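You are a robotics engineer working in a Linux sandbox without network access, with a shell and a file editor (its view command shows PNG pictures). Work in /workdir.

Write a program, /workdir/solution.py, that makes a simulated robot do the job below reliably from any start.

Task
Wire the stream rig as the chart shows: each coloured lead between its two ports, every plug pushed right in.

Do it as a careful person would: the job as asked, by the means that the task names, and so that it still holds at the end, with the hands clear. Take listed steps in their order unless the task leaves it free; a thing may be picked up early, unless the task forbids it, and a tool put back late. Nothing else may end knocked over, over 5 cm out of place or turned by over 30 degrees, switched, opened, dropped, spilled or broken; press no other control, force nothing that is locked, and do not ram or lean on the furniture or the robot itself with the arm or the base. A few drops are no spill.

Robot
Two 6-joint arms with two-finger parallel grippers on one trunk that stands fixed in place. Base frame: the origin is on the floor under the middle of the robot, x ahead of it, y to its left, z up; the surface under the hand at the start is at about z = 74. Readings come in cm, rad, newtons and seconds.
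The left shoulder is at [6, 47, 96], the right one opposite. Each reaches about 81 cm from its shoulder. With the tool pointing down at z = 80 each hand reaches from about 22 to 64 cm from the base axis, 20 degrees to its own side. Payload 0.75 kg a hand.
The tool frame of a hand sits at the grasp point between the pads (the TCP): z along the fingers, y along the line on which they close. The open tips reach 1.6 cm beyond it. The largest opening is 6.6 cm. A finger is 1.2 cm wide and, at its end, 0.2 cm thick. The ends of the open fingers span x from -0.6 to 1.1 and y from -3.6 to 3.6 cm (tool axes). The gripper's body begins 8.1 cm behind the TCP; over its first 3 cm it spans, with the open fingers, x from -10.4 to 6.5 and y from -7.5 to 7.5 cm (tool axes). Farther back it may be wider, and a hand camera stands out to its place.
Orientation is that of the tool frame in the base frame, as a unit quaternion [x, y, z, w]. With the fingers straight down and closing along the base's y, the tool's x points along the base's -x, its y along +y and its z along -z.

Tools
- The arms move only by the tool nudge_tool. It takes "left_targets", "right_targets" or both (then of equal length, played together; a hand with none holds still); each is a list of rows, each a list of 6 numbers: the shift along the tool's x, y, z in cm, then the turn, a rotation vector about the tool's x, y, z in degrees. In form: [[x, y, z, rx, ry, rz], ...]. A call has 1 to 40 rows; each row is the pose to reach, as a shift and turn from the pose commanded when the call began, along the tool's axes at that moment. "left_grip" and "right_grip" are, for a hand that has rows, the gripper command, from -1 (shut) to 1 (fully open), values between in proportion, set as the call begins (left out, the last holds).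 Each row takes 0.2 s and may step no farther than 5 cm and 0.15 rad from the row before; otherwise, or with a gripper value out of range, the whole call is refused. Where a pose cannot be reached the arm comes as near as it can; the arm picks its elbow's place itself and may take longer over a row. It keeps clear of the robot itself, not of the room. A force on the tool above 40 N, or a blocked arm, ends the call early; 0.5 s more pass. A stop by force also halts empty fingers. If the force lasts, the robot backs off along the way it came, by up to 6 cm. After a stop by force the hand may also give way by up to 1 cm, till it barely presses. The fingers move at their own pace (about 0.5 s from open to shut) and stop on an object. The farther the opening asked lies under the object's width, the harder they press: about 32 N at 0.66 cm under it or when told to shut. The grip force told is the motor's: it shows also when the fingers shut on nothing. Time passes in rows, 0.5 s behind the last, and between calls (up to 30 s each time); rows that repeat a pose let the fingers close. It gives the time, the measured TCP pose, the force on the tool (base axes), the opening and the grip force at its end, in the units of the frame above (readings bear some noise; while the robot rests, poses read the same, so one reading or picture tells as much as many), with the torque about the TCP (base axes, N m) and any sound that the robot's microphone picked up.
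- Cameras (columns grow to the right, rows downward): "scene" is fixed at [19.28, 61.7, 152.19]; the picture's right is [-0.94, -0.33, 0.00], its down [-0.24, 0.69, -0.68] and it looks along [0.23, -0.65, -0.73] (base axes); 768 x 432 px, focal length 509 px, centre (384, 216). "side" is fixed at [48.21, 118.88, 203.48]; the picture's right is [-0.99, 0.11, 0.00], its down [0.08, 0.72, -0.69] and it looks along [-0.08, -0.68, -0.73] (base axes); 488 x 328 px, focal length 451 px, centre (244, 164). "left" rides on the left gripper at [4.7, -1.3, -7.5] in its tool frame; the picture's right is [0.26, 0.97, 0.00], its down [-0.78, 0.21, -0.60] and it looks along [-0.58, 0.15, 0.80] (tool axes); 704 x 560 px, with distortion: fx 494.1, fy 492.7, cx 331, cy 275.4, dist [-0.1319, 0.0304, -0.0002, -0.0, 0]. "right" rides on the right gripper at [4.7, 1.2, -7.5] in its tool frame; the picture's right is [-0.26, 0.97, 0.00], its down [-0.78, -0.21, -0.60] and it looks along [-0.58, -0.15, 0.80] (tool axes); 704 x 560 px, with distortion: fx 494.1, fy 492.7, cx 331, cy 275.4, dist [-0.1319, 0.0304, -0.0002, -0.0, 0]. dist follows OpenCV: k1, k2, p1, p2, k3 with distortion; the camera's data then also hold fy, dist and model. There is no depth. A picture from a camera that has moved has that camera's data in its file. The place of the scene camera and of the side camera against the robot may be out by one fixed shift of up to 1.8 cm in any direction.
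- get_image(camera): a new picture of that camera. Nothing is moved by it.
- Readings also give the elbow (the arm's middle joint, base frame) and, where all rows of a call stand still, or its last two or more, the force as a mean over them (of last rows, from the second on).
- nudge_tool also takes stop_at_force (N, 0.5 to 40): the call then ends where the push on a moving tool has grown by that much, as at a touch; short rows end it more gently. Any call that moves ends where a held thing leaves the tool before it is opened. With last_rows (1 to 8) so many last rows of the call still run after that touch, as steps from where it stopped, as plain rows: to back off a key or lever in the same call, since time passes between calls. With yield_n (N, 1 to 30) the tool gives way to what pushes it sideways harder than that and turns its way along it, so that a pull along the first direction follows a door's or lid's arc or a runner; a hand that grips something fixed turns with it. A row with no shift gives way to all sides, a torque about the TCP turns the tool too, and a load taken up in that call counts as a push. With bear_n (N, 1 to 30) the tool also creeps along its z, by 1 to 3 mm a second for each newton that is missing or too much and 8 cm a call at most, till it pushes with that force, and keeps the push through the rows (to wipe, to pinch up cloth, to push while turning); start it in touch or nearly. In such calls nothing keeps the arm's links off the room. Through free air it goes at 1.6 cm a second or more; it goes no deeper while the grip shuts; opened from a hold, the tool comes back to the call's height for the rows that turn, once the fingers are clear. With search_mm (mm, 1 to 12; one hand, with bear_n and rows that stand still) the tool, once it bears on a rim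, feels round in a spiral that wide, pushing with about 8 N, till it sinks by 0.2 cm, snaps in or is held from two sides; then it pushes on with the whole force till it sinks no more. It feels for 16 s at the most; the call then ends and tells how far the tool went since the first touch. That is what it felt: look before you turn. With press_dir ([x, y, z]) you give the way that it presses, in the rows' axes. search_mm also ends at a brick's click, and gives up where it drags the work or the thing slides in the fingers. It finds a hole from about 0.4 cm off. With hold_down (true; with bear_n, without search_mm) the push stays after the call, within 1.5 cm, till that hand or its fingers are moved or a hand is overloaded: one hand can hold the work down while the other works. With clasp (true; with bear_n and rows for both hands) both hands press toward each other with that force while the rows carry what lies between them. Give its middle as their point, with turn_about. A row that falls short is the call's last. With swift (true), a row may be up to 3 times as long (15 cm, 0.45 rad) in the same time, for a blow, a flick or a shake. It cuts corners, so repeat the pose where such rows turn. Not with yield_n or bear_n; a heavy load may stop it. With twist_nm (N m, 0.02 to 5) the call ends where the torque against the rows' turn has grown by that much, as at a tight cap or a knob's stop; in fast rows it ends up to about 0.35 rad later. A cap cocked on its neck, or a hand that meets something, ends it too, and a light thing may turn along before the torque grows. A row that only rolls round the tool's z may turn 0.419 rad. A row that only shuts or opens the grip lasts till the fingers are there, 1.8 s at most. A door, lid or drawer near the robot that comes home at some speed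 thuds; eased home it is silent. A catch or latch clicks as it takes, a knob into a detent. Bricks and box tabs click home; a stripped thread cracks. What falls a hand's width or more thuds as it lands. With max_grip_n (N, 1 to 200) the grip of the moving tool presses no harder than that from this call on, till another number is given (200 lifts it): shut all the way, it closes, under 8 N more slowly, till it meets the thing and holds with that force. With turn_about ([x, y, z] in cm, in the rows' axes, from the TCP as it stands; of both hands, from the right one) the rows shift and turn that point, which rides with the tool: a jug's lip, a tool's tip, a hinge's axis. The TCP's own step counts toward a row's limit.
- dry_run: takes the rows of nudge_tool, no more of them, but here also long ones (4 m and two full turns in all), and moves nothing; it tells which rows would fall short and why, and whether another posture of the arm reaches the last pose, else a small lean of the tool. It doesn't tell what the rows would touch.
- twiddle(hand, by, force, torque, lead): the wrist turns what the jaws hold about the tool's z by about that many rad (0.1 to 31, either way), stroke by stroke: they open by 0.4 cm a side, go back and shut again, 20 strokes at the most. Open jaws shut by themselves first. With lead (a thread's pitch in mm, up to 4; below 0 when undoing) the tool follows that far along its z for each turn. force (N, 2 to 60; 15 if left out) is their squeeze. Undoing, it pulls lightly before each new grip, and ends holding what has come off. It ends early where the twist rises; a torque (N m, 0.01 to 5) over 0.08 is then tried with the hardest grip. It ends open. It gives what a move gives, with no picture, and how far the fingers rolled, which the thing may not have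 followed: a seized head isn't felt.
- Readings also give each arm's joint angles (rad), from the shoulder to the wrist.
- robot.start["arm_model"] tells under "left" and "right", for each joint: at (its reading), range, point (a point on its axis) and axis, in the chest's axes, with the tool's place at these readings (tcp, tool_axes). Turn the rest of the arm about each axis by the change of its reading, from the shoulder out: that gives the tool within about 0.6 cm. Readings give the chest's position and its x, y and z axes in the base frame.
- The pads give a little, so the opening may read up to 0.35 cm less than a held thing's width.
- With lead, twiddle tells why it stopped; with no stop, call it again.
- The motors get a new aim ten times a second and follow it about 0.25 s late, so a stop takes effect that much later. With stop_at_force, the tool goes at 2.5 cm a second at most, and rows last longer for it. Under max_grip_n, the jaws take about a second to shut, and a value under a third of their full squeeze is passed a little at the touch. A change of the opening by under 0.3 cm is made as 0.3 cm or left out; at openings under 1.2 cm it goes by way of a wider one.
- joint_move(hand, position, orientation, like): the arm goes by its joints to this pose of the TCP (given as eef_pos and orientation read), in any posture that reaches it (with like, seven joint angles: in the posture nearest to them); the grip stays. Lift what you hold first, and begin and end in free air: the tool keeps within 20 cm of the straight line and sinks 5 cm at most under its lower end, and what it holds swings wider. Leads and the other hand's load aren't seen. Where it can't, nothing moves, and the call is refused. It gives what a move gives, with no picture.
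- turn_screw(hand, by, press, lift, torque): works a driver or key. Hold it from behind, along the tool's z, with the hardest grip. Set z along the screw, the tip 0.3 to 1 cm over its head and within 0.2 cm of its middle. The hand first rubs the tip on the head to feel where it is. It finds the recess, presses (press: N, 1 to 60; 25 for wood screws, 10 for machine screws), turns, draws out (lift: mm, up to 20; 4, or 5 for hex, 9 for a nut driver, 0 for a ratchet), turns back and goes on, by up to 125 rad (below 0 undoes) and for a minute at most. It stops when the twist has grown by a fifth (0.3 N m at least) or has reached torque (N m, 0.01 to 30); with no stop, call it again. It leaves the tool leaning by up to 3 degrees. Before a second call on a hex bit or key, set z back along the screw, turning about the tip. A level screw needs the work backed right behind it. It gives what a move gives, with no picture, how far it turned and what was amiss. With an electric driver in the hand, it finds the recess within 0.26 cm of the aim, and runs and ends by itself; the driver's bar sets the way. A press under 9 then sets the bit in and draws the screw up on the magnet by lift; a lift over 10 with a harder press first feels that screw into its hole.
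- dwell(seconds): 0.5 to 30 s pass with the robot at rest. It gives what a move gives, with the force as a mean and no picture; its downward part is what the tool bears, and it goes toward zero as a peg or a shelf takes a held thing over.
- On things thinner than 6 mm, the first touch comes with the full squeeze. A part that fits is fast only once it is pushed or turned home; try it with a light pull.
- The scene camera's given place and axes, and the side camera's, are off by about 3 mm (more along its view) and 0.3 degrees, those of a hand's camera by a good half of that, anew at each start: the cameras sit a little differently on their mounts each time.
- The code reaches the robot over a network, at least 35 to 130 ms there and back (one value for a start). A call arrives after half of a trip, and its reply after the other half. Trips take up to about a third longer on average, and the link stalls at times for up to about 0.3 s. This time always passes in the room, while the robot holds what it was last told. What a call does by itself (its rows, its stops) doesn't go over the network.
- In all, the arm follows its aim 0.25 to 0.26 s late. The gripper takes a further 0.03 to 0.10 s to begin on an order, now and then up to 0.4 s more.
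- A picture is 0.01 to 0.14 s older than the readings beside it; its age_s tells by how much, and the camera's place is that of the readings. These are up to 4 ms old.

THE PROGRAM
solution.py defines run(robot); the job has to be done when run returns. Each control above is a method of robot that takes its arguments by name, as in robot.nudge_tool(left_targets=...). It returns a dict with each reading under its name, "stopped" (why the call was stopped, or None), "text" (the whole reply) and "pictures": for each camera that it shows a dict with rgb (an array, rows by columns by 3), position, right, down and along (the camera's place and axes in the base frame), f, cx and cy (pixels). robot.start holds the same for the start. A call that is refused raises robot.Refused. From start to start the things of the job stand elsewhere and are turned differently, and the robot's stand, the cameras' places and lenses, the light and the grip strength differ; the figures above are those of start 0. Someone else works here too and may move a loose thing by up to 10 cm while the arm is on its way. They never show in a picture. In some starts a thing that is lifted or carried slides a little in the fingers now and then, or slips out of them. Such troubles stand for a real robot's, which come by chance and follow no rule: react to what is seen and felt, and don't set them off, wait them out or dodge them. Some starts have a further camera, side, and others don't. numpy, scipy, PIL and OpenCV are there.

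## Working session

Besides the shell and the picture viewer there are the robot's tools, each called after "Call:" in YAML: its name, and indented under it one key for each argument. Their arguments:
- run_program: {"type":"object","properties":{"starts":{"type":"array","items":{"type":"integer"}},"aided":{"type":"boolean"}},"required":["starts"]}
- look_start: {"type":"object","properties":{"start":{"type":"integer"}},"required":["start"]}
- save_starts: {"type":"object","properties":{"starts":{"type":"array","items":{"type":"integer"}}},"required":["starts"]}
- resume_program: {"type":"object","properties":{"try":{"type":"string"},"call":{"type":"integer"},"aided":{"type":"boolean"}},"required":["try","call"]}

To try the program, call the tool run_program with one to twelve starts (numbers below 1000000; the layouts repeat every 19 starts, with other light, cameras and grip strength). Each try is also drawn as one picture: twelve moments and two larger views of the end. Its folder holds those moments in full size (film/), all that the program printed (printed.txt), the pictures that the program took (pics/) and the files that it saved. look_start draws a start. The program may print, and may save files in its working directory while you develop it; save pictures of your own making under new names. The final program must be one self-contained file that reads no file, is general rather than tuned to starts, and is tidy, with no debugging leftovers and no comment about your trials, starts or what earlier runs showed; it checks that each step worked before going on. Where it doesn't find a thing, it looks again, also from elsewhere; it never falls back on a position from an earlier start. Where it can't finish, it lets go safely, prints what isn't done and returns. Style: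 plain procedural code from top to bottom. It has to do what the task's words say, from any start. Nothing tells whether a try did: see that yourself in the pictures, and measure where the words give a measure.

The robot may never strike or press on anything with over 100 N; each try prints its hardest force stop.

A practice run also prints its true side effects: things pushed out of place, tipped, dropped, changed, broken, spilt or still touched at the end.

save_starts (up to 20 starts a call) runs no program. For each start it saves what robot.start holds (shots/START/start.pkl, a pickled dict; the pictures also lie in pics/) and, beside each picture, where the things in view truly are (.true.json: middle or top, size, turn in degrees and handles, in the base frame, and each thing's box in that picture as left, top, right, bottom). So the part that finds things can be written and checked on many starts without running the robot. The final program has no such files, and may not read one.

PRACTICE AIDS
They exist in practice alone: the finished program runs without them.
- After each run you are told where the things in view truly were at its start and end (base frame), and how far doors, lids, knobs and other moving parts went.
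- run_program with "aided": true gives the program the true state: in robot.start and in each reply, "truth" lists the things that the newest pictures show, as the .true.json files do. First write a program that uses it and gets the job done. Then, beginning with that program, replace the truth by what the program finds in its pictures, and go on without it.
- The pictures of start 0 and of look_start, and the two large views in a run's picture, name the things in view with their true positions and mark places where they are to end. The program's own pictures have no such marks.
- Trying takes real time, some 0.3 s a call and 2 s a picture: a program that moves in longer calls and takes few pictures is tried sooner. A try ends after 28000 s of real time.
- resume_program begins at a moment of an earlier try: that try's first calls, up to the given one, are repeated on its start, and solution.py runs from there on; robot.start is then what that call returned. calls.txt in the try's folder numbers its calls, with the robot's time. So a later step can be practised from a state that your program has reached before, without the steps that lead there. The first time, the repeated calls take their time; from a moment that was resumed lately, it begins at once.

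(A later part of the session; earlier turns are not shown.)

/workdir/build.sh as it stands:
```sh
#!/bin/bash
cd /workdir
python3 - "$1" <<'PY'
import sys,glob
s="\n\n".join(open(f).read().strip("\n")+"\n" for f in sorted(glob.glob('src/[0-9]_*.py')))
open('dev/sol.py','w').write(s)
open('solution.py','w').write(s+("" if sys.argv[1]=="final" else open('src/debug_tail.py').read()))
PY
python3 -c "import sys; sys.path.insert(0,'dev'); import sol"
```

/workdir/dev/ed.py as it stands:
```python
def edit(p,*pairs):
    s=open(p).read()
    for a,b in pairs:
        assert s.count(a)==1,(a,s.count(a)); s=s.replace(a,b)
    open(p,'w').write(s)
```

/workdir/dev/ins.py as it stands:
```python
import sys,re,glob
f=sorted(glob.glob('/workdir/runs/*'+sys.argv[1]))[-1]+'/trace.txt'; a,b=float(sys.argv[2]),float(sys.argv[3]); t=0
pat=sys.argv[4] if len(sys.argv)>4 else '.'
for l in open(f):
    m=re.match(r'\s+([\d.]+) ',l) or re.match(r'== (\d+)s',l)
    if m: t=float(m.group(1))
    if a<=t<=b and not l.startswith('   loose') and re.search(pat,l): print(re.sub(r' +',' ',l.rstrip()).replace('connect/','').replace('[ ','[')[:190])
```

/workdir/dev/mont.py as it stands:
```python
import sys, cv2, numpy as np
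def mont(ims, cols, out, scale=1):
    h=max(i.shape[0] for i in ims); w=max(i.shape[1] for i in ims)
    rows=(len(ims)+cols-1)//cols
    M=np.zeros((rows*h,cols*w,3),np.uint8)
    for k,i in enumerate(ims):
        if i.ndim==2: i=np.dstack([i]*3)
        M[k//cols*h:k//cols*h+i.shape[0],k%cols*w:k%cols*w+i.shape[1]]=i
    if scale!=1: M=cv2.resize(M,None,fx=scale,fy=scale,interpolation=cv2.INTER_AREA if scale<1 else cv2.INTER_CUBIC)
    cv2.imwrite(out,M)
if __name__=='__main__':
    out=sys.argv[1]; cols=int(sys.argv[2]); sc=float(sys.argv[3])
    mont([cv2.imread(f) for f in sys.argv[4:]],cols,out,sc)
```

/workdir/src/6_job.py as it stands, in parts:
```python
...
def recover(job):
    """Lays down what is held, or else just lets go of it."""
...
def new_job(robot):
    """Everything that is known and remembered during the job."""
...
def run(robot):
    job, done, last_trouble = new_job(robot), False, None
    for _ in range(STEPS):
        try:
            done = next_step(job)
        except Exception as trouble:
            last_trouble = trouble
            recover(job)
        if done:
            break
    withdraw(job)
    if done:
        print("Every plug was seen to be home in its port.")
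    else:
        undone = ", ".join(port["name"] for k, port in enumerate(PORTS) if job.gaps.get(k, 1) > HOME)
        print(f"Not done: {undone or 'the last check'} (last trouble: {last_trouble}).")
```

```bash
cd /workdir/dev && python3 ins.py 044_start52 1080 1200 | cut -c1-250 | head -30; python3 rl.py 044_start74 2 0.8 - 71 74; grep -n "644\|643" ../runs/044_start74/calls.txt | cut -c1-300 | head
```

```text
 1081.1 r travel/swing/go [-7.23 -4.7 10.2 ] [0. -0. 35.] F [-2. -3. 2.] w 6.58
 pic 133 r inspect/look marks 22 True [-0.04 -0.04 -0.03]
 gap near purple 8 0.13 at [-0.13 -4.79 4.05] ypr [-0.1 -0.9 -0.4] match 1.00 seen 1.00
 gap near red 7 0.06 at [-0.06 -0.4 4.07] ypr [-1.2 0.2 -0.3] match 0.97 seen 0.91
== 1081s push_again 8 0.12706390146212201
 1082.3 r travel/swing/go [-6.81 -5.1 10.21] [-0. -0. 35.] F [7. 9. -4.] w 6.58
 pic 134 r push_again/inspect/look marks 20 True [0.03 0. -0.02]
 gap near purple 8 0.13 at [-0.13 -4.78 4.06] ypr [-0.1 -0.7 -0.2] match 1.00 seen 1.00
 gap near red 7 0.06 at [-0.06 -0.39 4.08] ypr [-1.2 0.4 -0.3] match 0.94 seen 0.92
 1083.5 r travel/swing/go [-7.34 -4.71 10.66] [0. 0. 35.] F [7. 9. -2.] w 6.58
 take right 35 [0.55 0.55] 0.2
 1084.7 r take_hold/settle/go [-2.35 -5.1 7.84] [-0. 0. 35.] F [-6. -8. 2.] w 2.76
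 1085.5 r take_hold/settle/go [-2.43 -4.5 7.44] [0. 0. 35.] F [-6. -9. 2.] w 2.76
 1086.3 r take_hold/settle/go [-2.39 -4.95 6.96] [-0. -0. 35.] F [9. 10. -3.] w 2.76
 1087.1 r take_hold/settle/go [-2.65 -4.68 7.28] [-0. -0. 35.] F [8. 10. -5.] w 2.76
 1088.3 r take_hold/settle/go [-2.18 -4.86 6.25] [0. 1. 35.] F [0. 0. 2.] w 2.76
 1089.1 r push_again/take_hold/go [-2.18 -4.87 6.23] [-0. 1. 35.] F [1. 0. 2.] w 2.76
 1090.1 r take_hold/let_go/grip [-2.24 -5.03 5.89] [0. 0. 35.] F [-3. -3. 2.] w 5.39
 1091.5 r take_hold/let_go/go [-2.81 -5.04 8.71] [0. -0. 35.] F [8. 10. -3.] w 5.39
!! AMISS a finger landed on something beside the purple plug
 1093.3 r travel/swing/go [-4.34 -26.36 11.98] [-0. 1. 15.] F [7. 4. -4.] w 6.58
 pic 135 r inspect/look marks 20 True [0.01 -0.02 -0. ]
 gap near green 12 -0.02 at [0.02 -26.5 4.03] ypr [-0. 0.1 -0. ] match 1.00 seen 1.00
 1094.7 r travel/swing/go [-5.04 -19.19 11.82] [0. -0. 15.] F [-4. -4. 0.] w 6.58
 pic 136 r inspect/look marks 26 True [-0.12 -0.04 -0. ]
 gap near orange 11 -0.03 at [0.03 -19.61 4.05] ypr [0.1 0. -0. ] match 0.98 seen 1.00
 gap near green 10 -0.05 at [0.05 -15.19 4.05] ypr [-0.1 0.1 -0. ] match 0.81 seen 0.90
 1096.5 r travel/swing/go [-4.51 -34.64 11.74] [-1. 0. 15.] F [6. 2. -3.] w 6.58
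 pic 137 r inspect/look marks 15 True [-0.04 -0.04 0.02]
 gap near orange 13 0.01 at [-0.01 -34.29 4.04] ypr [-0.3 0. -0. ] match 0.91 seen 1.00
435:435 643.1 s nudge_tool
436:436 644.1 s nudge_tool
643:643 943.3 s get_image
644:644 944.7 s nudge_tool
```

View /workdir/view/a.png

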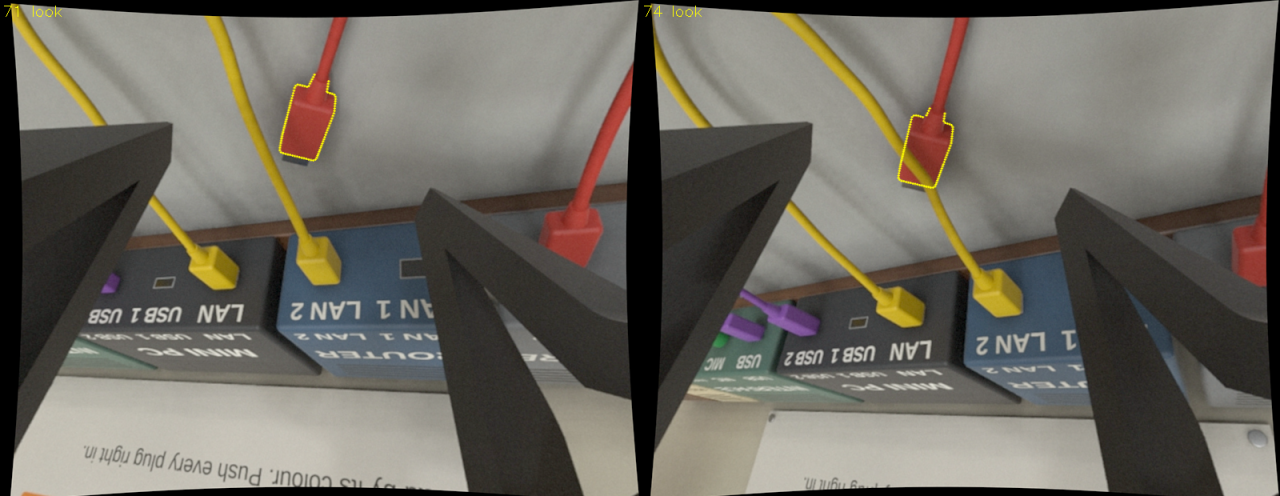

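```bash
cd /workdir && PYTHONPATH=dev python3 - <<'E'
from ed import edit
edit('src/6_job.py',("""    job, done, last_trouble = new_job(robot), False, None
""","""    job, done = new_job(robot), False
"""),("""            last_trouble = trouble
            recover(job)
""","""            print(f"Setback: {trouble}.")
            recover(job)
"""),("""        print(f"Not done: {undone or 'the last check'} (last trouble: {last_trouble}).")
""","""        print(f"Not done: {undone or 'the last check'}.")
"""))
E
./build.sh dbg; rm -rf old/src_045; cp -r src old/src_045; tail -18 src/6_job.py
```

```text
def run(robot):
    job, done = new_job(robot), False
    for _ in range(STEPS):
        try:
            done = next_step(job)
        except Exception as trouble:
            print(f"Setback: {trouble}.")
            recover(job)
        if done:
            break
    withdraw(job)
    if done:
        print("Every plug was seen to be home in its port.")
    else:
        undone = ", ".join(port["name"] for k, port in enumerate(PORTS) if job.gaps.get(k, 1) > HOME)
        print(f"Not done: {undone or 'the last check'}.")
```

Call:
run_program:
  starts: [33,49,58,70,76,78,80,83,86,88,91,100]

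```text
start 33: the program ran to its end; ended at 1090 s after 782 calls; force stops 0; side effects: none; picture: runs/045_start33/film.png
truly, at the start (base frame, cm): blue lead middle [31.2, 36.1, 74.3]; blue plug middle [41.8, 36.7, 74.7], turned -101.0 degrees; blue plug middle [40.9, 31.6, 74.7], turned -101.0 degrees; red lead middle [40.9, 18.4, 74.3]; red plug middle [49.7, 23.8, 74.5], turned -72.0 degrees; red plug middle [51.3, 18.9, 74.5], turned -72.0 degrees; black lead middle [34.3, 9.8, 74.3]; black plug middle [43.1, 15.1, 74.6], turned -74.0 degrees; black plug middle [44.5, 10.1, 74.6], turned -74.0 degrees; purple lead middle [35.1, 1.3, 74.3]; purple plug middle [45.0, 4.4, 74.5], turned -87.0 degrees; purple plug middle [45.3, -0.8, 74.5], turned -87.0 degrees; yellow lead middle [36.2, -6.6, 74.3]; yellow plug middle [46.5, -4.5, 74.7], turned -93.0 degrees; yellow plug middle [46.2, -9.7, 74.7], turned -93.0 degrees; orange lead middle [39.2, -22.1, 74.3]
truly, at the end (base frame, cm): blue lead middle [43.8, 26.9, 76.3]; blue plug middle [52.6, 37.2, 78.0], turned -90.0 degrees; blue plug middle [52.6, 16.4, 78.0], turned -90.0 degrees; red lead middle [43.8, 12.3, 76.6]; red plug middle [52.2, 22.3, 78.0], turned -88.0 degrees; red plug middle [52.2, 1.7, 78.0], turned -92.0 degrees; black lead middle [42.4, 29.8, 76.5]; black plug middle [52.2, 32.8, 78.0], turned -90.0 degrees; black plug middle [52.1, 26.8, 78.0], turned -90.0 degrees; purple lead middle [42.3, -5.8, 76.1]; purple plug middle [52.2, -2.8, 77.9], turned -90.0 degrees; purple plug middle [52.2, -8.8, 78.0], turned -90.0 degrees; yellow lead middle [42.7, 9.1, 76.1]; yellow plug middle [52.6, 12.0, 78.0], turned -90.0 degrees; yellow plug middle [52.6, 6.0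, 78.0], turned -90.0 degrees; orange lead middle [43.4, -24.4, 76.5]
Setback: a finger landed on something beside the yellow plug.
Setback: a finger landed on something beside the yellow plug.
Setback: a finger landed on something beside the yellow plug.
Every plug was seen to be home in its port.
real 1848s cpu 108s pics 133 rss 282

start 49: the program ran to its end; ended at 884 s after 652 calls; force stops 0; side effects: none; picture: runs/045_start49/film.png
truly, at the start (base frame, cm): blue lead middle [35.9, 25.9, 74.3]; blue plug middle [43.9, 33.2, 74.7], turned -62.0 degrees; blue plug middle [46.1, 28.5, 74.7], turned -61.0 degrees; red lead middle [32.3, 18.9, 74.4]; red plug middle [42.0, 22.7, 74.6], turned -83.0 degrees; red plug middle [42.7, 17.4, 74.5], turned -85.0 degrees; black lead middle [37.6, 6.5, 74.3]; black plug middle [46.5, 11.3, 74.6], turned -76.0 degrees; black plug middle [47.8, 6.3, 74.6], turned -76.0 degrees; purple lead middle [39.7, -0.7, 74.3]; purple plug middle [50.0, 0.8, 74.5], turned -97.0 degrees; purple plug middle [49.4, -4.4, 74.5], turned -97.0 degrees; yellow lead middle [39.9, -13.7, 74.3]; yellow plug middle [49.5, -9.5, 74.7], turned -80.0 degrees; yellow plug middle [50.4, -14.6, 74.7], turned -80.0 degrees; orange lead middle [28.4, -17.0, 74.3]
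truly, at the end (base frame, cm): blue lead middle [43.7, 21.8, 76.4]; blue plug middle [52.6, 32.2, 78.0], turned -90.0 degrees; blue plug middle [52.6, 11.4, 78.0], turned -90.0 degrees; red lead middle [43.8, 7.0, 76.4]; red plug middle [52.2, 17.4, 78.0], turned -90.0 degrees; red plug middle [52.2, -3.4, 78.0], turned -90.0 degrees; black lead middle [42.6, 24.9, 76.2]; black plug middle [52.2, 27.8, 78.0], turned -90.0 degrees; black plug middle [52.2, 21.8, 78.0], turned -90.0 degrees; purple lead middle [42.3, -10.8, 76.1]; purple plug middle [52.2, -7.8, 78.0], turned -90.0 degrees; purple plug middle [52.2, -13.8, 78.0], turned -90.0 degrees; yellow lead middle [42.7, 4.0, 76.3]; yellow plug middle [52.6, 7.0, 78.0], turned -90.0 degrees; yellow plug middle [52.6, 1.0, 78.0], turned -90.0 degrees; orange lead middle [43.2, -30.1, 76.3]
Every plug was seen to be home in its port.
real 1598s cpu 92s pics 106 rss 282

start 58: the program ran to its end; ended at 842 s after 624 calls; force stops 0; side effects: none; picture: runs/045_start58/film.png
truly, at the start (base frame, cm): blue lead middle [33.5, 28.0, 74.3]; blue plug middle [44.0, 26.2, 74.7], turned -114.0 degrees; blue plug middle [41.9, 21.4, 74.7], turned -114.0 degrees; red lead middle [34.5, 16.2, 74.3]; red plug middle [44.5, 13.5, 74.5], turned -120.0 degrees; red plug middle [41.9, 8.9, 74.5], turned -120.0 degrees; black lead middle [30.7, 0.0, 74.3]; black plug middle [40.4, 3.3, 74.6], turned -86.0 degrees; black plug middle [40.8, -1.9, 74.6], turned -86.0 degrees; purple lead middle [29.0, -11.3, 74.3]; purple plug middle [38.5, -7.2, 74.5], turned -81.0 degrees; purple plug middle [39.3, -12.3, 74.5], turned -81.0 degrees; yellow lead middle [30.2, -23.5, 74.3]; yellow plug middle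 [38.7, -17.5, 74.7], turned -67.0 degrees; yellow plug middle [40.1, -21.1, 74.7], turned -63.0 degrees; orange lead middle [28.7, -33.1, 74.7]
truly, at the end (base frame, cm): blue lead middle [38.8, 16.8, 76.3]; blue plug middle [47.6, 27.2, 78.0], turned -90.0 degrees; blue plug middle [47.6, 6.4, 77.9], turned -90.0 degrees; red lead middle [38.7, 2.0, 76.7]; red plug middle [47.2, 12.4, 77.9], turned -90.0 degrees; red plug middle [47.2, -8.4, 78.0], turned -90.0 degrees; black lead middle [37.4, 19.7, 76.6]; black plug middle [47.2, 22.8, 78.0], turned -90.0 degrees; black plug middle [47.2, 16.8, 78.1], turned -90.0 degrees; purple lead middle [37.3, -15.8, 76.2]; purple plug middle [47.2, -12.8, 78.0], turned -90.0 degrees; purple plug middle [47.2, -18.8, 78.0], turned -90.0 degrees; yellow lead middle [37.7, -1.0, 76.1]; yellow plug middle [47.6, 2.0, 78.0], turned -90.0 degrees; yellow plug middle [47.6, -4.0, 78.0], turned -90.0 degrees; orange lead middle [39.7, -34.9, 77.0]
Every plug was seen to be home in its port.
real 1392s cpu 94s pics 119 rss 313

start 70: the program ran to its end; ended at 1213 s after 849 calls; force stops 1, the hardest at 40 N; side effects: none; picture: runs/045_start70/film.png
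truly, at the start (base frame, cm): blue lead middle [35.2, 26.7, 74.3]; blue plug middle [45.0, 31.0, 74.7], turned -80.0 degrees; blue plug middle [45.9, 25.9, 74.7], turned -80.0 degrees; red lead middle [28.5, 12.1, 74.3]; red plug middle [38.9, 12.5, 74.5], turned -103.0 degrees; red plug middle [37.7, 7.4, 74.5], turned -103.0 degrees; black lead middle [35.2, 0.5, 74.3]; black plug middle [44.4, 5.0, 74.6], turned -79.0 degrees; black plug middle [45.4, -0.1, 74.6], turned -79.0 degrees; purple lead middle [31.2, -14.6, 74.5]; purple plug middle [38.8, -7.4, 74.5], turned -59.0 degrees; purple plug middle [40.9, -11.6, 74.6], turned -57.0 degrees; yellow lead middle [31.9, -18.8, 74.3]; yellow plug middle [42.6, -17.7, 74.7], turned -96.0 degrees; yellow plug middle [41.0, -24.0, 74.7], turned -104.0 degrees; orange lead middle [25.5, -32.7, 74.3]
truly, at the end (base frame, cm): blue lead middle [38.8, 16.6, 76.0]; blue plug middle [47.6, 27.2, 78.0], turned -89.0 degrees; blue plug middle [47.6, 6.4, 78.0], turned -90.0 degrees; red lead middle [38.7, 2.0, 76.9]; red plug middle [47.2, 12.4, 77.9], turned -90.0 degrees; red plug middle [47.2, -8.4, 78.0], turned -91.0 degrees; black lead middle [37.5, 19.8, 76.4]; black plug middle [47.2, 22.8, 78.0], turned -90.0 degrees; black plug middle [47.2, 16.8, 78.0], turned -90.0 degrees; purple lead middle [37.7, -14.2, 76.1]; purple plug middle [47.2, -12.8, 78.0], turned -90.0 degrees; purple plug middle [47.2, -18.8, 78.0], turned -90.0 degrees; yellow lead middle [38.7, -4.5, 76.6]; yellow plug middle [47.6, 2.0, 78.0], turned -89.0 degrees; yellow plug middle [47.6, -4.0, 78.0], turned -90.0 degrees; orange lead middle [38.3, -35.0, 76.5]
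Setback: stopped in row 1 (right hand): the arm was blocked; the commanded pose is now the measured one.
Every plug was seen to be home in its port.
real 2205s cpu 121s pics 129 rss 293

start 76: the program ran to its end; ended at 1267 s after 892 calls; force stops 0; side effects: none; picture: runs/045_start76/film.png
truly, at the start (base frame, cm): blue lead middle [37.8, 27.3, 74.3]; blue plug middle [48.5, 27.7, 74.7], turned -102.0 degrees; blue plug middle [47.5, 22.6, 74.7], turned -102.0 degrees; red lead middle [40.6, 9.6, 74.4]; red plug middle [48.3, 16.6, 74.5], turned -61.0 degrees; red plug middle [50.5, 11.9, 74.5], turned -60.0 degrees; black lead middle [33.3, 8.4, 74.6]; black plug middle [40.7, 15.9, 74.6], turned -58.0 degrees; black plug middle [42.4, 11.4, 74.7], turned -51.0 degrees; purple lead middle [34.3, 6.1, 74.5]; purple plug middle [43.9, 2.6, 74.6], turned -126.0 degrees; purple plug middle [41.9, -1.0, 74.6], turned -119.0 degrees; yellow lead middle [39.6, -10.1, 74.3]; yellow plug middle [49.6, -6.9, 74.7], turned -86.0 degrees; yellow plug middle [49.9, -12.1, 74.7], turned -86.0 degrees; orange lead middle [36.6, -17.0, 74.3]
truly, at the end (base frame, cm): blue lead middle [43.9, 27.1, 76.1]; blue plug middle [52.6, 37.2, 78.0], turned -90.0 degrees; blue plug middle [52.6, 16.4, 78.0], turned -90.0 degrees; red lead middle [43.9, 12.1, 76.3]; red plug middle [52.2, 22.4, 78.0], turned -89.0 degrees; red plug middle [52.2, 1.7, 78.0], turned -90.0 degrees; black lead middle [42.5, 29.8, 76.2]; black plug middle [52.1, 32.8, 78.0], turned -90.0 degrees; black plug middle [52.1, 26.8, 78.0], turned -90.0 degrees; purple lead middle [42.3, -5.9, 76.9]; purple plug middle [52.2, -8.8, 78.0], turned 90.0 degrees; purple plug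 middle [52.2, -2.8, 78.0], turned 90.0 degrees; yellow lead middle [42.6, 9.1, 76.3]; yellow plug middle [52.6, 12.0, 78.0], turned -90.0 degrees; yellow plug middle [52.6, 6.0, 77.9], turned -90.0 degrees; orange lead middle [43.3, -24.8, 76.6]
Setback: a finger landed on something beside the purple plug.
Setback: the red plug sits badly in the fingers.
Every plug was seen to be home in its port.
real 2152s cpu 136s pics 142 rss 295

start 78: the program ran to its end; ended at 1142 s after 820 calls; force stops 0; side effects: none; picture: runs/045_start78/film.png
truly, at the start (base frame, cm): blue lead middle [34.5, 26.9, 74.3]; blue plug middle [45.0, 28.6, 74.7], turned -95.0 degrees; blue plug middle [44.6, 23.4, 74.7], turned -95.0 degrees; red lead middle [39.9, 16.7, 74.3]; red plug middle [50.3, 16.5, 74.5], turned -106.0 degrees; red plug middle [48.9, 11.5, 74.5], turned -106.0 degrees; black lead middle [39.3, 3.1, 74.3]; black plug middle [49.5, 3.5, 74.6], turned -103.0 degrees; black plug middle [48.4, -1.6, 74.6], turned -103.0 degrees; purple lead middle [33.9, -11.0, 74.3]; purple plug middle [44.1, -8.0, 74.5], turned -84.0 degrees; purple plug middle [43.9, -13.6, 74.8], turned -90.0 degrees; yellow lead middle [40.5, -16.6, 74.4]; yellow plug middle [50.7, -18.8, 74.7], turned -117.0 degrees; yellow plug middle [48.4, -23.5, 74.7], turned -117.0 degrees; orange lead middle [35.6, -32.0, 74.3]
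truly, at the end (base frame, cm): blue lead middle [43.7, 16.8, 76.8]; blue plug middle [52.6, 27.2, 78.0], turned -90.0 degrees; blue plug middle [52.6, 6.4, 78.0], turned -90.0 degrees; red lead middle [43.8, 2.2, 76.6]; red plug middle [52.2, 12.4, 78.0], turned -89.0 degrees; red plug middle [52.2, -8.4, 78.0], turned -91.0 degrees; black lead middle [42.6, 20.0, 76.1]; black plug middle [52.1, 22.9, 78.1], turned -92.0 degrees; black plug middle [52.2, 16.8, 78.0], turned -90.0 degrees; purple lead middle [42.3, -15.7, 76.2]; purple plug middle [52.2, -12.8, 78.0], turned -90.0 degrees; purple plug middle [52.2, -18.8, 78.0], turned -90.0 degrees; yellow lead middle [42.7, -1.2, 76.0]; yellow plug middle [52.6, 2.0, 78.0], turned -90.0 degrees; yellow plug middle [52.5, -4.1, 77.9], turned -88.0 degrees; orange lead middle [43.3, -34.9, 76.3]
Setback: a finger landed on something beside the blue plug.
Every plug was seen to be home in its port.
real 1990s cpu 115s pics 127 rss 291

start 80: the program ran to its end; ended at 1201 s after 836 calls; force stops 0; side effects: none; picture: runs/045_start80/film.png
truly, at the start (base frame, cm): blue lead middle [39.7, 26.7, 74.5]; blue plug middle [47.6, 26.3, 74.7], turned -75.0 degrees; blue plug middle [48.9, 21.3, 74.7], turned -76.0 degrees; red lead middle [31.1, 28.1, 74.3]; red plug middle [40.9, 24.6, 74.5], turned -125.0 degrees; red plug middle [37.9, 20.3, 74.5], turned -125.0 degrees; black lead middle [35.6, 8.4, 74.3]; black plug middle [44.3, 13.8, 74.6], turned -73.0 degrees; black plug middle [45.8, 8.8, 74.6], turned -73.0 degrees; purple lead middle [34.4, 0.5, 74.4]; purple plug middle [44.8, 2.0, 74.5], turned -95.0 degrees; purple plug middle [44.1, -3.2, 74.6], turned -96.0 degrees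; yellow lead middle [41.4, -2.0, 74.3]; yellow plug middle [51.6, 0.4, 74.7], turned -91.0 degrees; yellow plug middle [51.5, -4.8, 74.7], turned -91.0 degrees; orange lead middle [39.2, -19.0, 74.3]
truly, at the end (base frame, cm): blue lead middle [44.4, 27.8, 76.5]; blue plug middle [52.6, 37.2, 78.0], turned -90.0 degrees; blue plug middle [52.6, 16.4, 78.0], turned -90.0 degrees; red lead middle [43.8, 12.0, 76.5]; red plug middle [52.2, 22.3, 77.9], turned -88.0 degrees; red plug middle [52.2, 1.6, 78.0], turned -90.0 degrees; black lead middle [46.1, 26.0, 78.4]; black plug middle [52.2, 32.8, 78.0], turned -89.0 degrees; black plug middle [52.2, 26.8, 78.0], turned -91.0 degrees; purple lead middle [42.3, -5.8, 76.2]; purple plug middle [52.2, -2.8, 78.0], turned -90.0 degrees; purple plug middle [52.2, -8.8, 78.0], turned -90.0 degrees; yellow lead middle [42.8, 8.7, 76.0]; yellow plug middle [52.6, 12.0, 78.0], turned -90.0 degrees; yellow plug middle [52.6, 6.0, 78.0], turned -90.0 degrees; orange lead middle [43.3, -25.0, 76.6]
Setback: a finger landed on something beside the yellow plug.
Every plug was seen to be home in its port.
real 2028s cpu 120s pics 140 rss 292

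start 83: the program ran to its end; ended at 1058 s after 759 calls; force stops 1, the hardest at 47 N; side effects: none; picture: runs/045_start83/film.png
truly, at the start (base frame, cm): blue lead middle [29.9, 28.8, 74.3]; blue plug middle [40.5, 30.0, 74.7], turned -98.0 degrees; blue plug middle [39.8, 24.8, 74.7], turned -98.0 degrees; red lead middle [36.7, 16.8, 74.3]; red plug middle [46.9, 18.9, 74.5], turned -93.0 degrees; red plug middle [46.6, 13.7, 74.5], turned -93.0 degrees; black lead middle [33.7, 8.2, 74.3]; black plug middle [43.9, 9.5, 74.6], turned -98.0 degrees; black plug middle [43.2, 4.3, 74.6], turned -98.0 degrees; purple lead middle [34.0, 0.0, 74.4]; purple plug middle [44.2, -2.5, 74.5], turned -118.0 degrees; purple plug middle [41.3, -7.7, 74.6], turned -122.0 degrees; yellow lead middle [40.0, -8.3, 74.3]; yellow plug middle [50.4, -9.3, 74.7], turned -111.0 degrees; yellow plug middle [48.6, -14.2, 74.7], turned -110.0 degrees; orange lead middle [32.4, -23.7, 74.3]
truly, at the end (base frame, cm): blue lead middle [43.7, 21.7, 76.5]; blue plug middle [52.6, 32.1, 78.0], turned -89.0 degrees; blue plug middle [52.6, 11.4, 78.0], turned -90.0 degrees; red lead middle [43.8, 7.0, 76.7]; red plug middle [52.2, 17.4, 78.0], turned -90.0 degrees; red plug middle [52.2, -3.4, 78.0], turned -90.0 degrees; black lead middle [42.5, 24.8, 76.4]; black plug middle [52.2, 27.8, 78.0], turned -90.0 degrees; black plug middle [52.2, 21.8, 77.9], turned -90.0 degrees; purple lead middle [42.6, -11.6, 76.3]; purple plug middle [52.2, -7.8, 78.0], turned -90.0 degrees; purple plug middle [52.2, -13.8, 77.9], turned -90.0 degrees; yellow lead middle [42.7, 4.0, 76.1]; yellow plug middle [52.6, 7.0, 78.0], turned -90.0 degrees; yellow plug middle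 [52.6, 1.0, 78.0], turned -90.0 degrees; orange lead middle [43.2, -29.0, 77.3]
Setback: stopped in row 3 (right hand): the force on the tool passed its limit at 47 N (the readings are from after the stop); the commanded pose is now the measured one.
Setback: the purple plug is not where it was seen.
Setback: the purple plug is not where it was seen.
Every plug was seen to be home in its port.
real 1786s cpu 108s pics 133 rss 334

start 86: the program ran to its end; ended at 1192 s after 823 calls; force stops 0; side effects: none; picture: runs/045_start86/film.png
truly, at the start (base frame, cm): blue lead middle [32.1, 33.0, 74.3]; blue plug middle [42.6, 30.6, 74.7], turned -117.0 degrees; blue plug middle [40.2, 26.0, 74.7], turned -117.0 degrees; red lead middle [31.1, 19.9, 74.3]; red plug middle [41.4, 18.3, 74.5], turned -113.0 degrees; red plug middle [39.3, 13.6, 74.5], turned -113.0 degrees; black lead middle [31.2, 4.7, 74.4]; black plug middle [40.9, 8.0, 74.7], turned -86.0 degrees; black plug middle [41.2, 2.8, 74.6], turned -86.0 degrees; purple lead middle [41.2, 7.8, 74.3]; purple plug middle [51.5, 7.3, 74.5], turned -107.0 degrees; purple plug middle [50.0, 2.3, 74.5], turned -107.0 degrees; yellow lead middle [40.3, -11.4, 74.3]; yellow plug middle [48.2, -4.7, 74.7], turned -64.0 degrees; yellow plug middle [50.5, -9.3, 74.7], turned -64.0 degrees; orange lead middle [36.5, -26.5, 74.3]
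truly, at the end (base frame, cm): blue lead middle [43.7, 21.8, 76.6]; blue plug middle [52.6, 32.2, 78.0], turned -90.0 degrees; blue plug middle [52.6, 11.4, 78.0], turned -90.0 degrees; red lead middle [43.8, 7.0, 76.7]; red plug middle [52.2, 17.4, 78.0], turned -90.0 degrees; red plug middle [52.2, -3.4, 78.0], turned -90.0 degrees; black lead middle [42.5, 24.8, 76.6]; black plug middle [52.2, 27.8, 78.0], turned -90.0 degrees; black plug middle [52.2, 21.8, 78.0], turned -90.0 degrees; purple lead middle [42.4, -10.9, 76.1]; purple plug middle [52.2, -7.8, 78.0], turned -90.0 degrees; purple plug middle [52.2, -13.8, 78.0], turned -90.0 degrees; yellow lead middle [42.7, 3.9, 76.0]; yellow plug middle [52.6, 7.0, 78.0], turned -90.0 degrees; yellow plug middle [52.6, 1.0, 78.0], turned -90.0 degrees; orange lead middle [43.3, -30.0, 76.4]
Setback: a finger landed on something beside the yellow plug.
Setback: a finger landed on something beside the red plug.
Setback: the blue plug sits badly in the fingers.
Every plug was seen to be home in its port.
real 2002s cpu 121s pics 134 rss 296

start 88: the program ran to its end; ended at 1003 s after 756 calls; force stops 0; side effects: none; picture: runs/045_start88/film.png
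truly, at the start (base frame, cm): blue lead middle [35.1, 38.5, 74.3]; blue plug middle [45.5, 40.7, 74.7], turned -92.0 degrees; blue plug middle [45.3, 35.5, 74.7], turned -92.0 degrees; red lead middle [36.7, 22.5, 74.4]; red plug middle [46.2, 27.0, 74.5], turned -79.0 degrees; red plug middle [46.9, 21.9, 74.5], turned -78.0 degrees; black lead middle [38.8, 16.2, 74.4]; black plug middle [48.8, 14.6, 74.6], turned -113.0 degrees; black plug middle [47.2, 10.3, 74.6], turned -112.0 degrees; purple lead middle [34.9, -0.3, 74.3]; purple plug middle [44.1, 4.5, 74.5], turned -77.0 degrees; purple plug middle [45.3, -0.5, 74.5], turned -77.0 degrees; yellow lead middle [36.4, -8.2, 74.3]; yellow plug middle [46.7, -6.5, 74.7], turned -95.0 degrees; yellow plug middle [46.2, -11.7, 74.7], turned -95.0 degrees; orange lead middle [38.8, -16.0, 74.3]
truly, at the end (base frame, cm): blue lead middle [43.6, 26.8, 76.8]; blue plug middle [52.6, 37.2, 78.0], turned -90.0 degrees; blue plug middle [52.6, 16.4, 78.0], turned -90.0 degrees; red lead middle [43.9, 11.9, 76.3]; red plug middle [52.2, 22.4, 77.9], turned -90.0 degrees; red plug middle [52.2, 1.6, 78.0], turned -90.0 degrees; black lead middle [42.5, 29.8, 76.2]; black plug middle [52.2, 32.8, 78.0], turned -90.0 degrees; black plug middle [52.2, 26.8, 78.0], turned -90.0 degrees; purple lead middle [42.3, -5.8, 76.2]; purple plug middle [52.2, -2.8, 78.0], turned -90.0 degrees; purple plug middle [52.2, -8.8, 78.0], turned -90.0 degrees; yellow lead middle [42.7, 9.0, 76.2]; yellow plug middle [52.6, 12.0, 78.0], turned -90.0 degrees; yellow plug middle [52.6, 6.0, 78.0], turned -90.0 degrees; orange lead middle [43.2, -24.8, 76.8]
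Every plug was seen to be home in its port.
real 1801s cpu 105s pics 136 rss 338

start 91: the program ran to its end; ended at 997 s after 690 calls; force stops 0; side effects: none; picture: runs/045_start91/film.png
truly, at the start (base frame, cm): blue lead middle [36.3, 17.8, 74.3]; blue plug middle [46.6, 16.0, 74.7], turned -109.0 degrees; blue plug middle [44.9, 11.1, 74.7], turned -109.0 degrees; red lead middle [25.1, 7.6, 74.3]; red plug middle [33.1, 14.3, 74.5], turned -65.0 degrees; red plug middle [35.3, 9.6, 74.5], turned -65.0 degrees; black lead middle [35.3, 5.3, 74.3]; black plug middle [45.9, 5.0, 74.6], turned -126.0 degrees; black plug middle [42.8, 0.8, 74.6], turned -126.0 degrees; purple lead middle [28.4, -9.6, 74.3]; purple plug middle [38.6, -7.4, 74.5], turned -92.0 degrees; purple plug middle [38.4, -12.6, 74.5], turned -92.0 degrees; yellow lead middle [26.8, -17.8, 74.3]; yellow plug middle [37.2, -17.0, 74.7], turned -100.0 degrees; yellow plug middle [36.3, -22.1, 74.7], turned -100.0 degrees; orange lead middle [25.3, -36.1, 74.3]
truly, at the end (base frame, cm): blue lead middle [38.8, 17.1, 76.1]; blue plug middle [47.6, 27.2, 78.0], turned -90.0 degrees; blue plug middle [47.6, 6.4, 78.0], turned -90.0 degrees; red lead middle [38.8, 2.0, 76.8]; red plug middle [47.2, 12.4, 78.0], turned -90.0 degrees; red plug middle [47.2, -8.4, 77.9], turned -91.0 degrees; black lead middle [38.2, 17.1, 76.6]; black plug middle [47.2, 22.8, 78.1], turned -90.0 degrees; black plug middle [47.2, 16.8, 78.0], turned -90.0 degrees; purple lead middle [37.3, -15.8, 76.2]; purple plug middle [47.2, -12.8, 78.0], turned -90.0 degrees; purple plug middle [47.2, -18.8, 78.0], turned -90.0 degrees; yellow lead middle [37.7, -1.3, 76.2]; yellow plug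 middle [47.6, 2.0, 78.0], turned -90.0 degrees; yellow plug middle [47.6, -4.0, 78.0], turned -90.0 degrees; orange lead middle [38.3, -34.8, 76.5]
Setback: the red cable was not pinched properly.
Every plug was seen to be home in its port.
real 1801s cpu 97s pics 111 rss 310

start 100: the program ran to its end; ended at 1120 s after 822 calls; force stops 2, the hardest at 40 N; side effects: none; picture: runs/045_start100/film.png
truly, at the start (base frame, cm): blue lead middle [41.1, 30.8, 74.3]; blue plug middle [49.5, 37.4, 74.7], turned -66.0 degrees; blue plug middle [51.6, 32.6, 74.7], turned -66.0 degrees; red lead middle [37.6, 22.8, 74.3]; red plug middle [47.2, 26.8, 74.5], turned -82.0 degrees; red plug middle [47.8, 21.6, 74.5], turned -83.0 degrees; black lead middle [41.2, 10.0, 74.4]; black plug middle [50.6, 15.6, 74.6], turned -70.0 degrees; black plug middle [50.7, 10.3, 74.6], turned -68.0 degrees; purple lead middle [38.9, 3.4, 74.5]; purple plug middle [49.2, 4.2, 74.5], turned -101.0 degrees; purple plug middle [48.5, -1.0, 74.5], turned -99.0 degrees; yellow lead middle [38.0, -7.1, 74.3]; yellow plug middle [48.2, -4.6, 74.7], turned -91.0 degrees; yellow plug middle [48.1, -9.8, 74.7], turned -91.0 degrees; orange lead middle [29.2, -21.2, 74.3]
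truly, at the end (base frame, cm): blue lead middle [43.8, 26.8, 76.0]; blue plug middle [52.6, 37.2, 78.0], turned -89.0 degrees; blue plug middle [52.6, 16.4, 78.0], turned -90.0 degrees; red lead middle [44.0, 12.4, 76.2]; red plug middle [52.2, 22.4, 78.0], turned -90.0 degrees; red plug middle [52.2, 1.6, 78.0], turned -90.0 degrees; black lead middle [42.5, 29.8, 76.7]; black plug middle [52.2, 32.8, 78.0], turned -90.0 degrees; black plug middle [52.2, 26.8, 78.1], turned -90.0 degrees; purple lead middle [46.5, -9.9, 79.6]; purple plug middle [52.2, -2.8, 78.0], turned -90.0 degrees; purple plug middle [52.2, -8.8, 78.0], turned -90.0 degrees; yellow lead middle [42.7, 9.0, 76.2]; yellow plug middle [52.6, 12.0, 78.0], turned -90.0 degrees; yellow plug middle [52.6, 6.0, 78.0], turned -90.0 degrees; orange lead middle [43.2, -25.0, 76.3]
Setback: a finger landed on something beside the black plug.
Setback: a finger landed on something beside the yellow plug.
Setback: a finger landed on something beside the green plug.
Every plug was seen to be home in its port.
real 2053s cpu 116s pics 142 rss 291
```

```bash
cd /workdir/dev; for s in 70 83 100; do echo "## $s"; grep -n -B7 -A2 "stopped in" ../runs/045_start$s/trace.txt | grep -v "pic \|AMISS stopped" | sed 's/  */ /g' | cut -c1-190; done
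```

```text
## 70
559-== 694s carry yellow -27,-32>4
560- pinch right [-25.82 -34.55 1.56] [-25.96 4.35 2.56]
561- 699.1 r travel/swing/go [-25.43 -34.45 9.65] [-49. 0. -25.] F [ 1. -0. 1.] w 2.38 
562- 700.1 r travel/swing/go [-25.91 -34.53 4.57] [-49. 0. -25.] F [ 2. -1. 2.] w 2.38 
563- 701.3 r take_cable/settle/go [-25.79 -34.45 2.12] [-49. 0. -25.] F [-2. 0. 3.] w 2.38 
564- 702.0 r carry/take_cable/go [-25.78 -34.52 1.68] [-49. 0. -25.] F [-3. 0. 3.] w 2.38 
565- 704.2 r carry/take_cable [-25.77 -34.58 1.51] [-49. 0. -25.] F [-5. -2. 13.] w 2.39 
566: 705.1 r carry/take_cable/grip [-25.76 -34.58 1.5 ] [-49. 0. -25.] F [ 1. -1. 7.] w 0.36 stopped in row 1 (right hand): the force on the tool passed its limit at 40 N (t 
567- 706.4 r take_cable/swing/go [-23.84 -34.4 8.55] [-49. -0. -25.] F [-1. 1. -4.] w 0.34 
568- 708.0 r take_cable/swing/go [-19.29 -34.01 16.29] [-48. 8. -17.] F [ 0. 0. -4.] w 0.34 
--
847- 981.4 r plug_in/shove/press [-2.33 -0.31 5.39] [ 0. -1. 16.] F [-16. -8. 6.] w 1.58 | tip [ 0.48 0.05 -0.03] [-0.1 0.3 -0.4]
848- 982.3 r plug_in/shove/press [-2.32 -0.31 5.39] [ 0. -1. 16.] F [-21. -14. 6.] w 1.58 | tip [ 0.48 0.04 -0.04] [-0.1 0.4 -0.5]
849- 983.9 r plug_in/shove/press [-2.28 -0.29 5.34] [ 0. -1. 16.] F [-25. -15. 8.] w 1.58 | tip [ 0.52 0.06 -0.09] [-0.1 0.4 -0.5]
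850- 985.4 r plug_in/shove/press [-2.22 -0.27 5.19] [ 0. -1. 16.] F [-18. -0. 6.] w 1.6 | tip [ 0.59 0.09 -0.23] [ 0. 0.1 -0.4]
851- 987.0 r plug_in/shove/press [-2.17 -0.29 5.18] [ 1. -1. 16.] F [-27. -8. 1.] w 1.58 | tip [ 0.64 0.08 -0.23] [ 0.3 -0. -0.5]
852- 988.7 r plug_in/shove/press [-1.7 -0.31 5.31] [ 1. -1. 17.] F [-30. -8. -1.] w 1.6 heard: snap | tip [ 1.13 0.08 -0.07] [ 0.6 -0.7 -0.4]
853- shove 7 USB True
854: 989.4 r move_plug/plug_in/go [-1.67 -0.36 5.38] [ 1. -0. 17.] F [-1. -1. 4.] w 1.58 stopped in row 1 (right hand): the arm was blocked; the commanded pose is now th | tip [1.16 0.02 0. 
856- put None
857- 990.5 r put_down/swing/go [-9.61 -0.36 5.08] [ 1. -1. 16.] F [ 4. 8. -4.] w 1.58 heard: pop | tip [-6.8 0.04 -0.34] [ 0.9 0.1 -0.4]
## 83
790- put -14.0,-24.8,-45
791- 852.5 r put_down/swing/go [-13.59 -24.31 10.6 ] [-46. 1. 15.] F [ 19. 7. -11.] w 0.97 | tip [-11.89 -15.22 5.24] [-45.9 0.5 1.2]
792- 854.4 r put_down/settle/go [-14.38 -24.52 2.54] [-44. 0. 15.] F [ 7. -2. 5.] w 0.97 | tip [-12.64 -15.43 -2.79] [-44.4 -0.4 0.1]
793- 855.2 r put_down/settle/go [-14.08 -24.53 1.99] [-46. 0. 15.] F [-0. -2. 6.] w 0.97 | tip [-12.39 -15.46 -3.37] [-45.6 0.4 0.2]
794- 856.2 r put_down/let_go/grip [-13.93 -24.47 1.99] [-46. 0. 15.] F [ 2. -1. 5.] w 2.05 | tip [-12.24 -15.4 -3.36] [-45.9 0.3 0.4]
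795- 857.4 r put_down/let_go/go [-14.43 -24.52 4.97] [-46. 0. 15.] F [12. 4. -4.] w 2.11 
796- 858.3 r park/travel/go [-14.25 -24.66 9.35] [-46. -0. 15.] F [10. 2. -9.] w 2.05 
797: 859.3 r travel/swing/go [-11.93 -24.14 12.92] [-48. 6. 12.] F [0. 0. 1.] w 6.55 stopped in row 3 (right hand): the force on the tool passed its limit at 47 N (t 
799- 861.5 r travel/swing/go [-13.57 -19.12 40.88] [-77. 8. -34.] F [ 1. 0. -4.] w 6.61 
## 100
796- 856.1 r line_up/creep/press [ -4.75 -34.31 4.89] [-0. -0. 1.] F [-10. -3. 2.] w 1.33 | tip [ 0.17 -0.02 -0.14] [-0.2 0. -0.1]
797- 857.4 r plug_in/shove/press [ -4.13 -34.3 4.79] [-0. -0. 0.] F [-7. -2. 1.] w 1.33 | tip [ 0.78 -0.03 -0.27] [-0.4 0.4 -0.2]
798- 858.4 r plug_in/shove/press [ -3.87 -34.27 4.84] [-0. -1. 0.] F [-17. -4. 6.] w 1.33 | tip [ 1.03 -0.01 -0.26] [-0.4 0.8 -0.5]
799- 859.1 r plug_in/shove/press [ -3.83 -34.26 4.78] [-0. -1. -0.] F [-20. -5. 6.] w 1.33 | tip [ 1.06 -0. -0.35] [-0.5 1.3 -0.6]
800- 860.3 r plug_in/shove/press [ -3.82 -34.28 4.78] [-0. -1. -1.] F [-24. -5. 6.] w 1.33 | tip [ 1.07 -0.02 -0.37] [-0.5 1.4 -0.7]
801- 861.5 r plug_in/shove/press [ -3.8 -34.29 4.76] [-0. -1. -1.] F [-26. -4. 7.] w 1.33 | tip [ 1.09 -0.04 -0.39] [-0.5 1.4 -0.7]
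802- 862.6 r plug_in/shove/press [ -3.77 -34.3 4.74] [-0. -1. -1.] F [-31. -4. 7.] w 1.33 | tip [ 1.12 -0.04 -0.41] [-0.4 1.4 -0.7]
803: 864.1 r plug_in/shove/press [ -3.77 -34.19 4.72] [-0. -1. -1.] F [-0. -0. 2.] w 1.33 stopped in row 3 (right hand): the force on the tool passed its limit at 40 N (t | tip [ 1.12 0.07 -
804- shove 13 JACK False
--
850- 906.8 r plug_in/shove/press [ -3.9 -19.61 5.24] [-0. 0. 11.] F [-8. -6. -1.] w 1.33 | tip [ 0.79 -0.02 0.01] [-0.5 0.1 0.3]
851- 907.7 r plug_in/shove/press [ -3.46 -19.6 5.25] [-1. 0. 11.] F [-9. -5. 3.] w 1.33 | tip [ 1.22 -0.04 -0. ] [-0.7 0.3 0.1]
852- 908.7 r plug_in/shove/press [ -2.9 -19.59 5.22] [-1. 0. 11.] F [-10. -6. 2.] w 1.33 | tip [ 1.78 -0.02 -0.01] [-0.7 0. 0.4]
853- 909.7 r plug_in/shove/press [ -2.81 -19.57 5.22] [-1. 0. 11.] F [-19. -10. 8.] w 1.33 | tip [ 1.87 -0.02 -0.06] [-0.9 0.6 0.1]
854- 911.0 r plug_in/shove/press [ -2.77 -19.6 5.2 ] [-1. -0. 10.] F [-24. -11. 10.] w 1.33 | tip [ 1.9 -0.07 -0.1 ] [-1. 0.9 -0.3]
855- 912.4 r plug_in/shove/press [ -2.68 -19.65 5.19] [-1. -0. 11.] F [-25. -7. 7.] w 1.33 | tip [ 1.99 -0.1 -0.1 ] [-0.8 0.7 -0.5]
856- 913.8 r plug_in/shove/press [ -2.6 -19.69 5.18] [-1. -1. 10.] F [-34. -10. 8.] w 1.33 | tip [ 2.07 -0.13 -0.12] [-0.6 0.9 -0.6]
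857: 915.1 r plug_in/shove/press [ -1.73 -19.6 5.24] [ 0. -0. 12.] F [16. 11. -3.] w 1.37 stopped in row 4 (right hand): the force on the tool passed its limit at 40 N (t | tip [2.97 0.03 0.
858- shove 11 JACK False
```

```bash
cd /workdir/dev && python3 ins.py 045_start83 800 900 '==|pic|AMISS|again|take |plan|put |overlay|pinch' | cut -c1-150 | head -40; python3 ins.py 045_start83 845 853 | cut -c1-150
```

```text
 pic 89 r line_up/see_held/look marks 4 True [0.01 -0.06 -0.1 ]
 pic 90 r plug_in/see_held/look marks 2 False [-0.01 -0.05 -0.05]
 pic 91 r line_up/see_held/look marks 4 True [-0.01 -0.04 -0.08]
 pic 92 r move_plug/inspect/look marks 25 True [-0.01 0.05 -0.01]
 pic 93 l survey/look marks 52 True [-0.04 -0.02 0.01]
 pic 94 r survey/look marks 51 True [-0.03 0.04 -0. ]
 plan #21 | un G<P P<O
== 836s Pr(-10.1,-22.0,-45;0.83)
 pic 95 r move_plug/find_again/look marks 24 True [-0.04 -0.04 0.13]
 again Pr(-10.0,-22.1,-45;0.89) z 0.52 [-45. 3. 1.]
 overlay 95 0.9,-0.8 3.1
 take right 15 [0.7 0.7] 0.2
!! AMISS EDGE 0.99
 put -14.0,-24.8,-45
!! AMISS stopped in row 3 (right hand): the force on the tool passed its limit at 47 N (the readings are from after the stop); the commanded pose is n
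 pic 96 l survey/look marks 52 True [-0.03 -0.03 -0.01]
 pic 97 r survey/look marks 44 True [-0.04 0.06 0.02]
 plan #22 | un G<P P<O
== 862s Pr(-13.2,-25.3,-77;0.92)
 pic 98 r move_plug/find_again/look marks 0 False [0. 0. 0.]
!! AMISS the purple plug is not where it was seen
 pic 99 l survey/look marks 52 True [-0.03 -0.03 -0. ]
 pic 100 r survey/look marks 53 True [-0.04 0.07 -0. ]
 plan #23 | un G<P P<O
== 869s Pr(-13.2,-25.3,-77;0.67)
 pic 101 r move_plug/find_again/look marks 0 False [0. 0. 0.]
!! AMISS the purple plug is not where it was seen
 pic 102 l survey/look marks 54 True [-0.04 -0.02 -0.01]
 pic 103 r survey/look marks 52 True [-0.03 0.06 -0.01]
 pic 104 r search/inspect/look marks 26 True [-0.1 -0.02 0.02]
 pic 105 r search/inspect/look marks 47 True [0.02 0.07 -0.05]
 pic 106 r search/view_from/look marks 49 True [0.03 0.06 -0.05]
 pic 107 l search/view_from/look marks 51 True [-0.04 0. 0.08]
 pic 108 r search/view_from/look marks 43 True [-0.03 0.04 0.03]
 845.2 r take_hold/settle/go [-10.17 -22.07 3.07] [-46. -0. 12.] F [-6. -4. 2.] w 0.0
 846.2 r move_plug/take_hold/grip [-10.17 -22. 3.02] [-46. -0. 12.] F [-6. -3. 3.] w 3.1
 847.0 r take_hold/settle/go [-9.68 -22.01 2.27] [-46. 0. 12.] F [-3. -2. 4.] w 3.1
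 847.7 r take_hold/settle/go [-9.93 -22.17 1.88] [-46. 1. 12.] F [5. 1. 5.] w 3.13
 848.7 r move_plug/take_hold/grip [-9.95 -22.2 1.89] [-46. 0. 12.] F [4. 1. 7.] w 0.99
!! AMISS EDGE 0.99
 849.9 r handle/move_plug/go [-11.69 -20.6 2.3 ] [-47. 0. 12.] F [10. 2. -3.] w 0.99 | tip [-10.07 -11.51 -3.16] [-46.7 3. 0.4]
 851.5 r handle/move_plug/go [-11.78 -20.92 10.24] [-47. -0. 13.] F [7. -0. -11.] w 0.97 | tip [-10.17 -11.85 4.79] [-46.7 2.6 -0.5]
 put -14.0,-24.8,-45
 852.5 r put_down/swing/go [-13.59 -24.31 10.6 ] [-46. 1. 15.] F [19. 7. -11.] w 0.97 | tip [-11.89 -15.22 5.24] [-45.9 0.5 1.2]
```

```bash
cd /workdir/dev && python3 rl.py 045_start83 2 0.75 - 95 97 98 106
```

```text
(no output)
```

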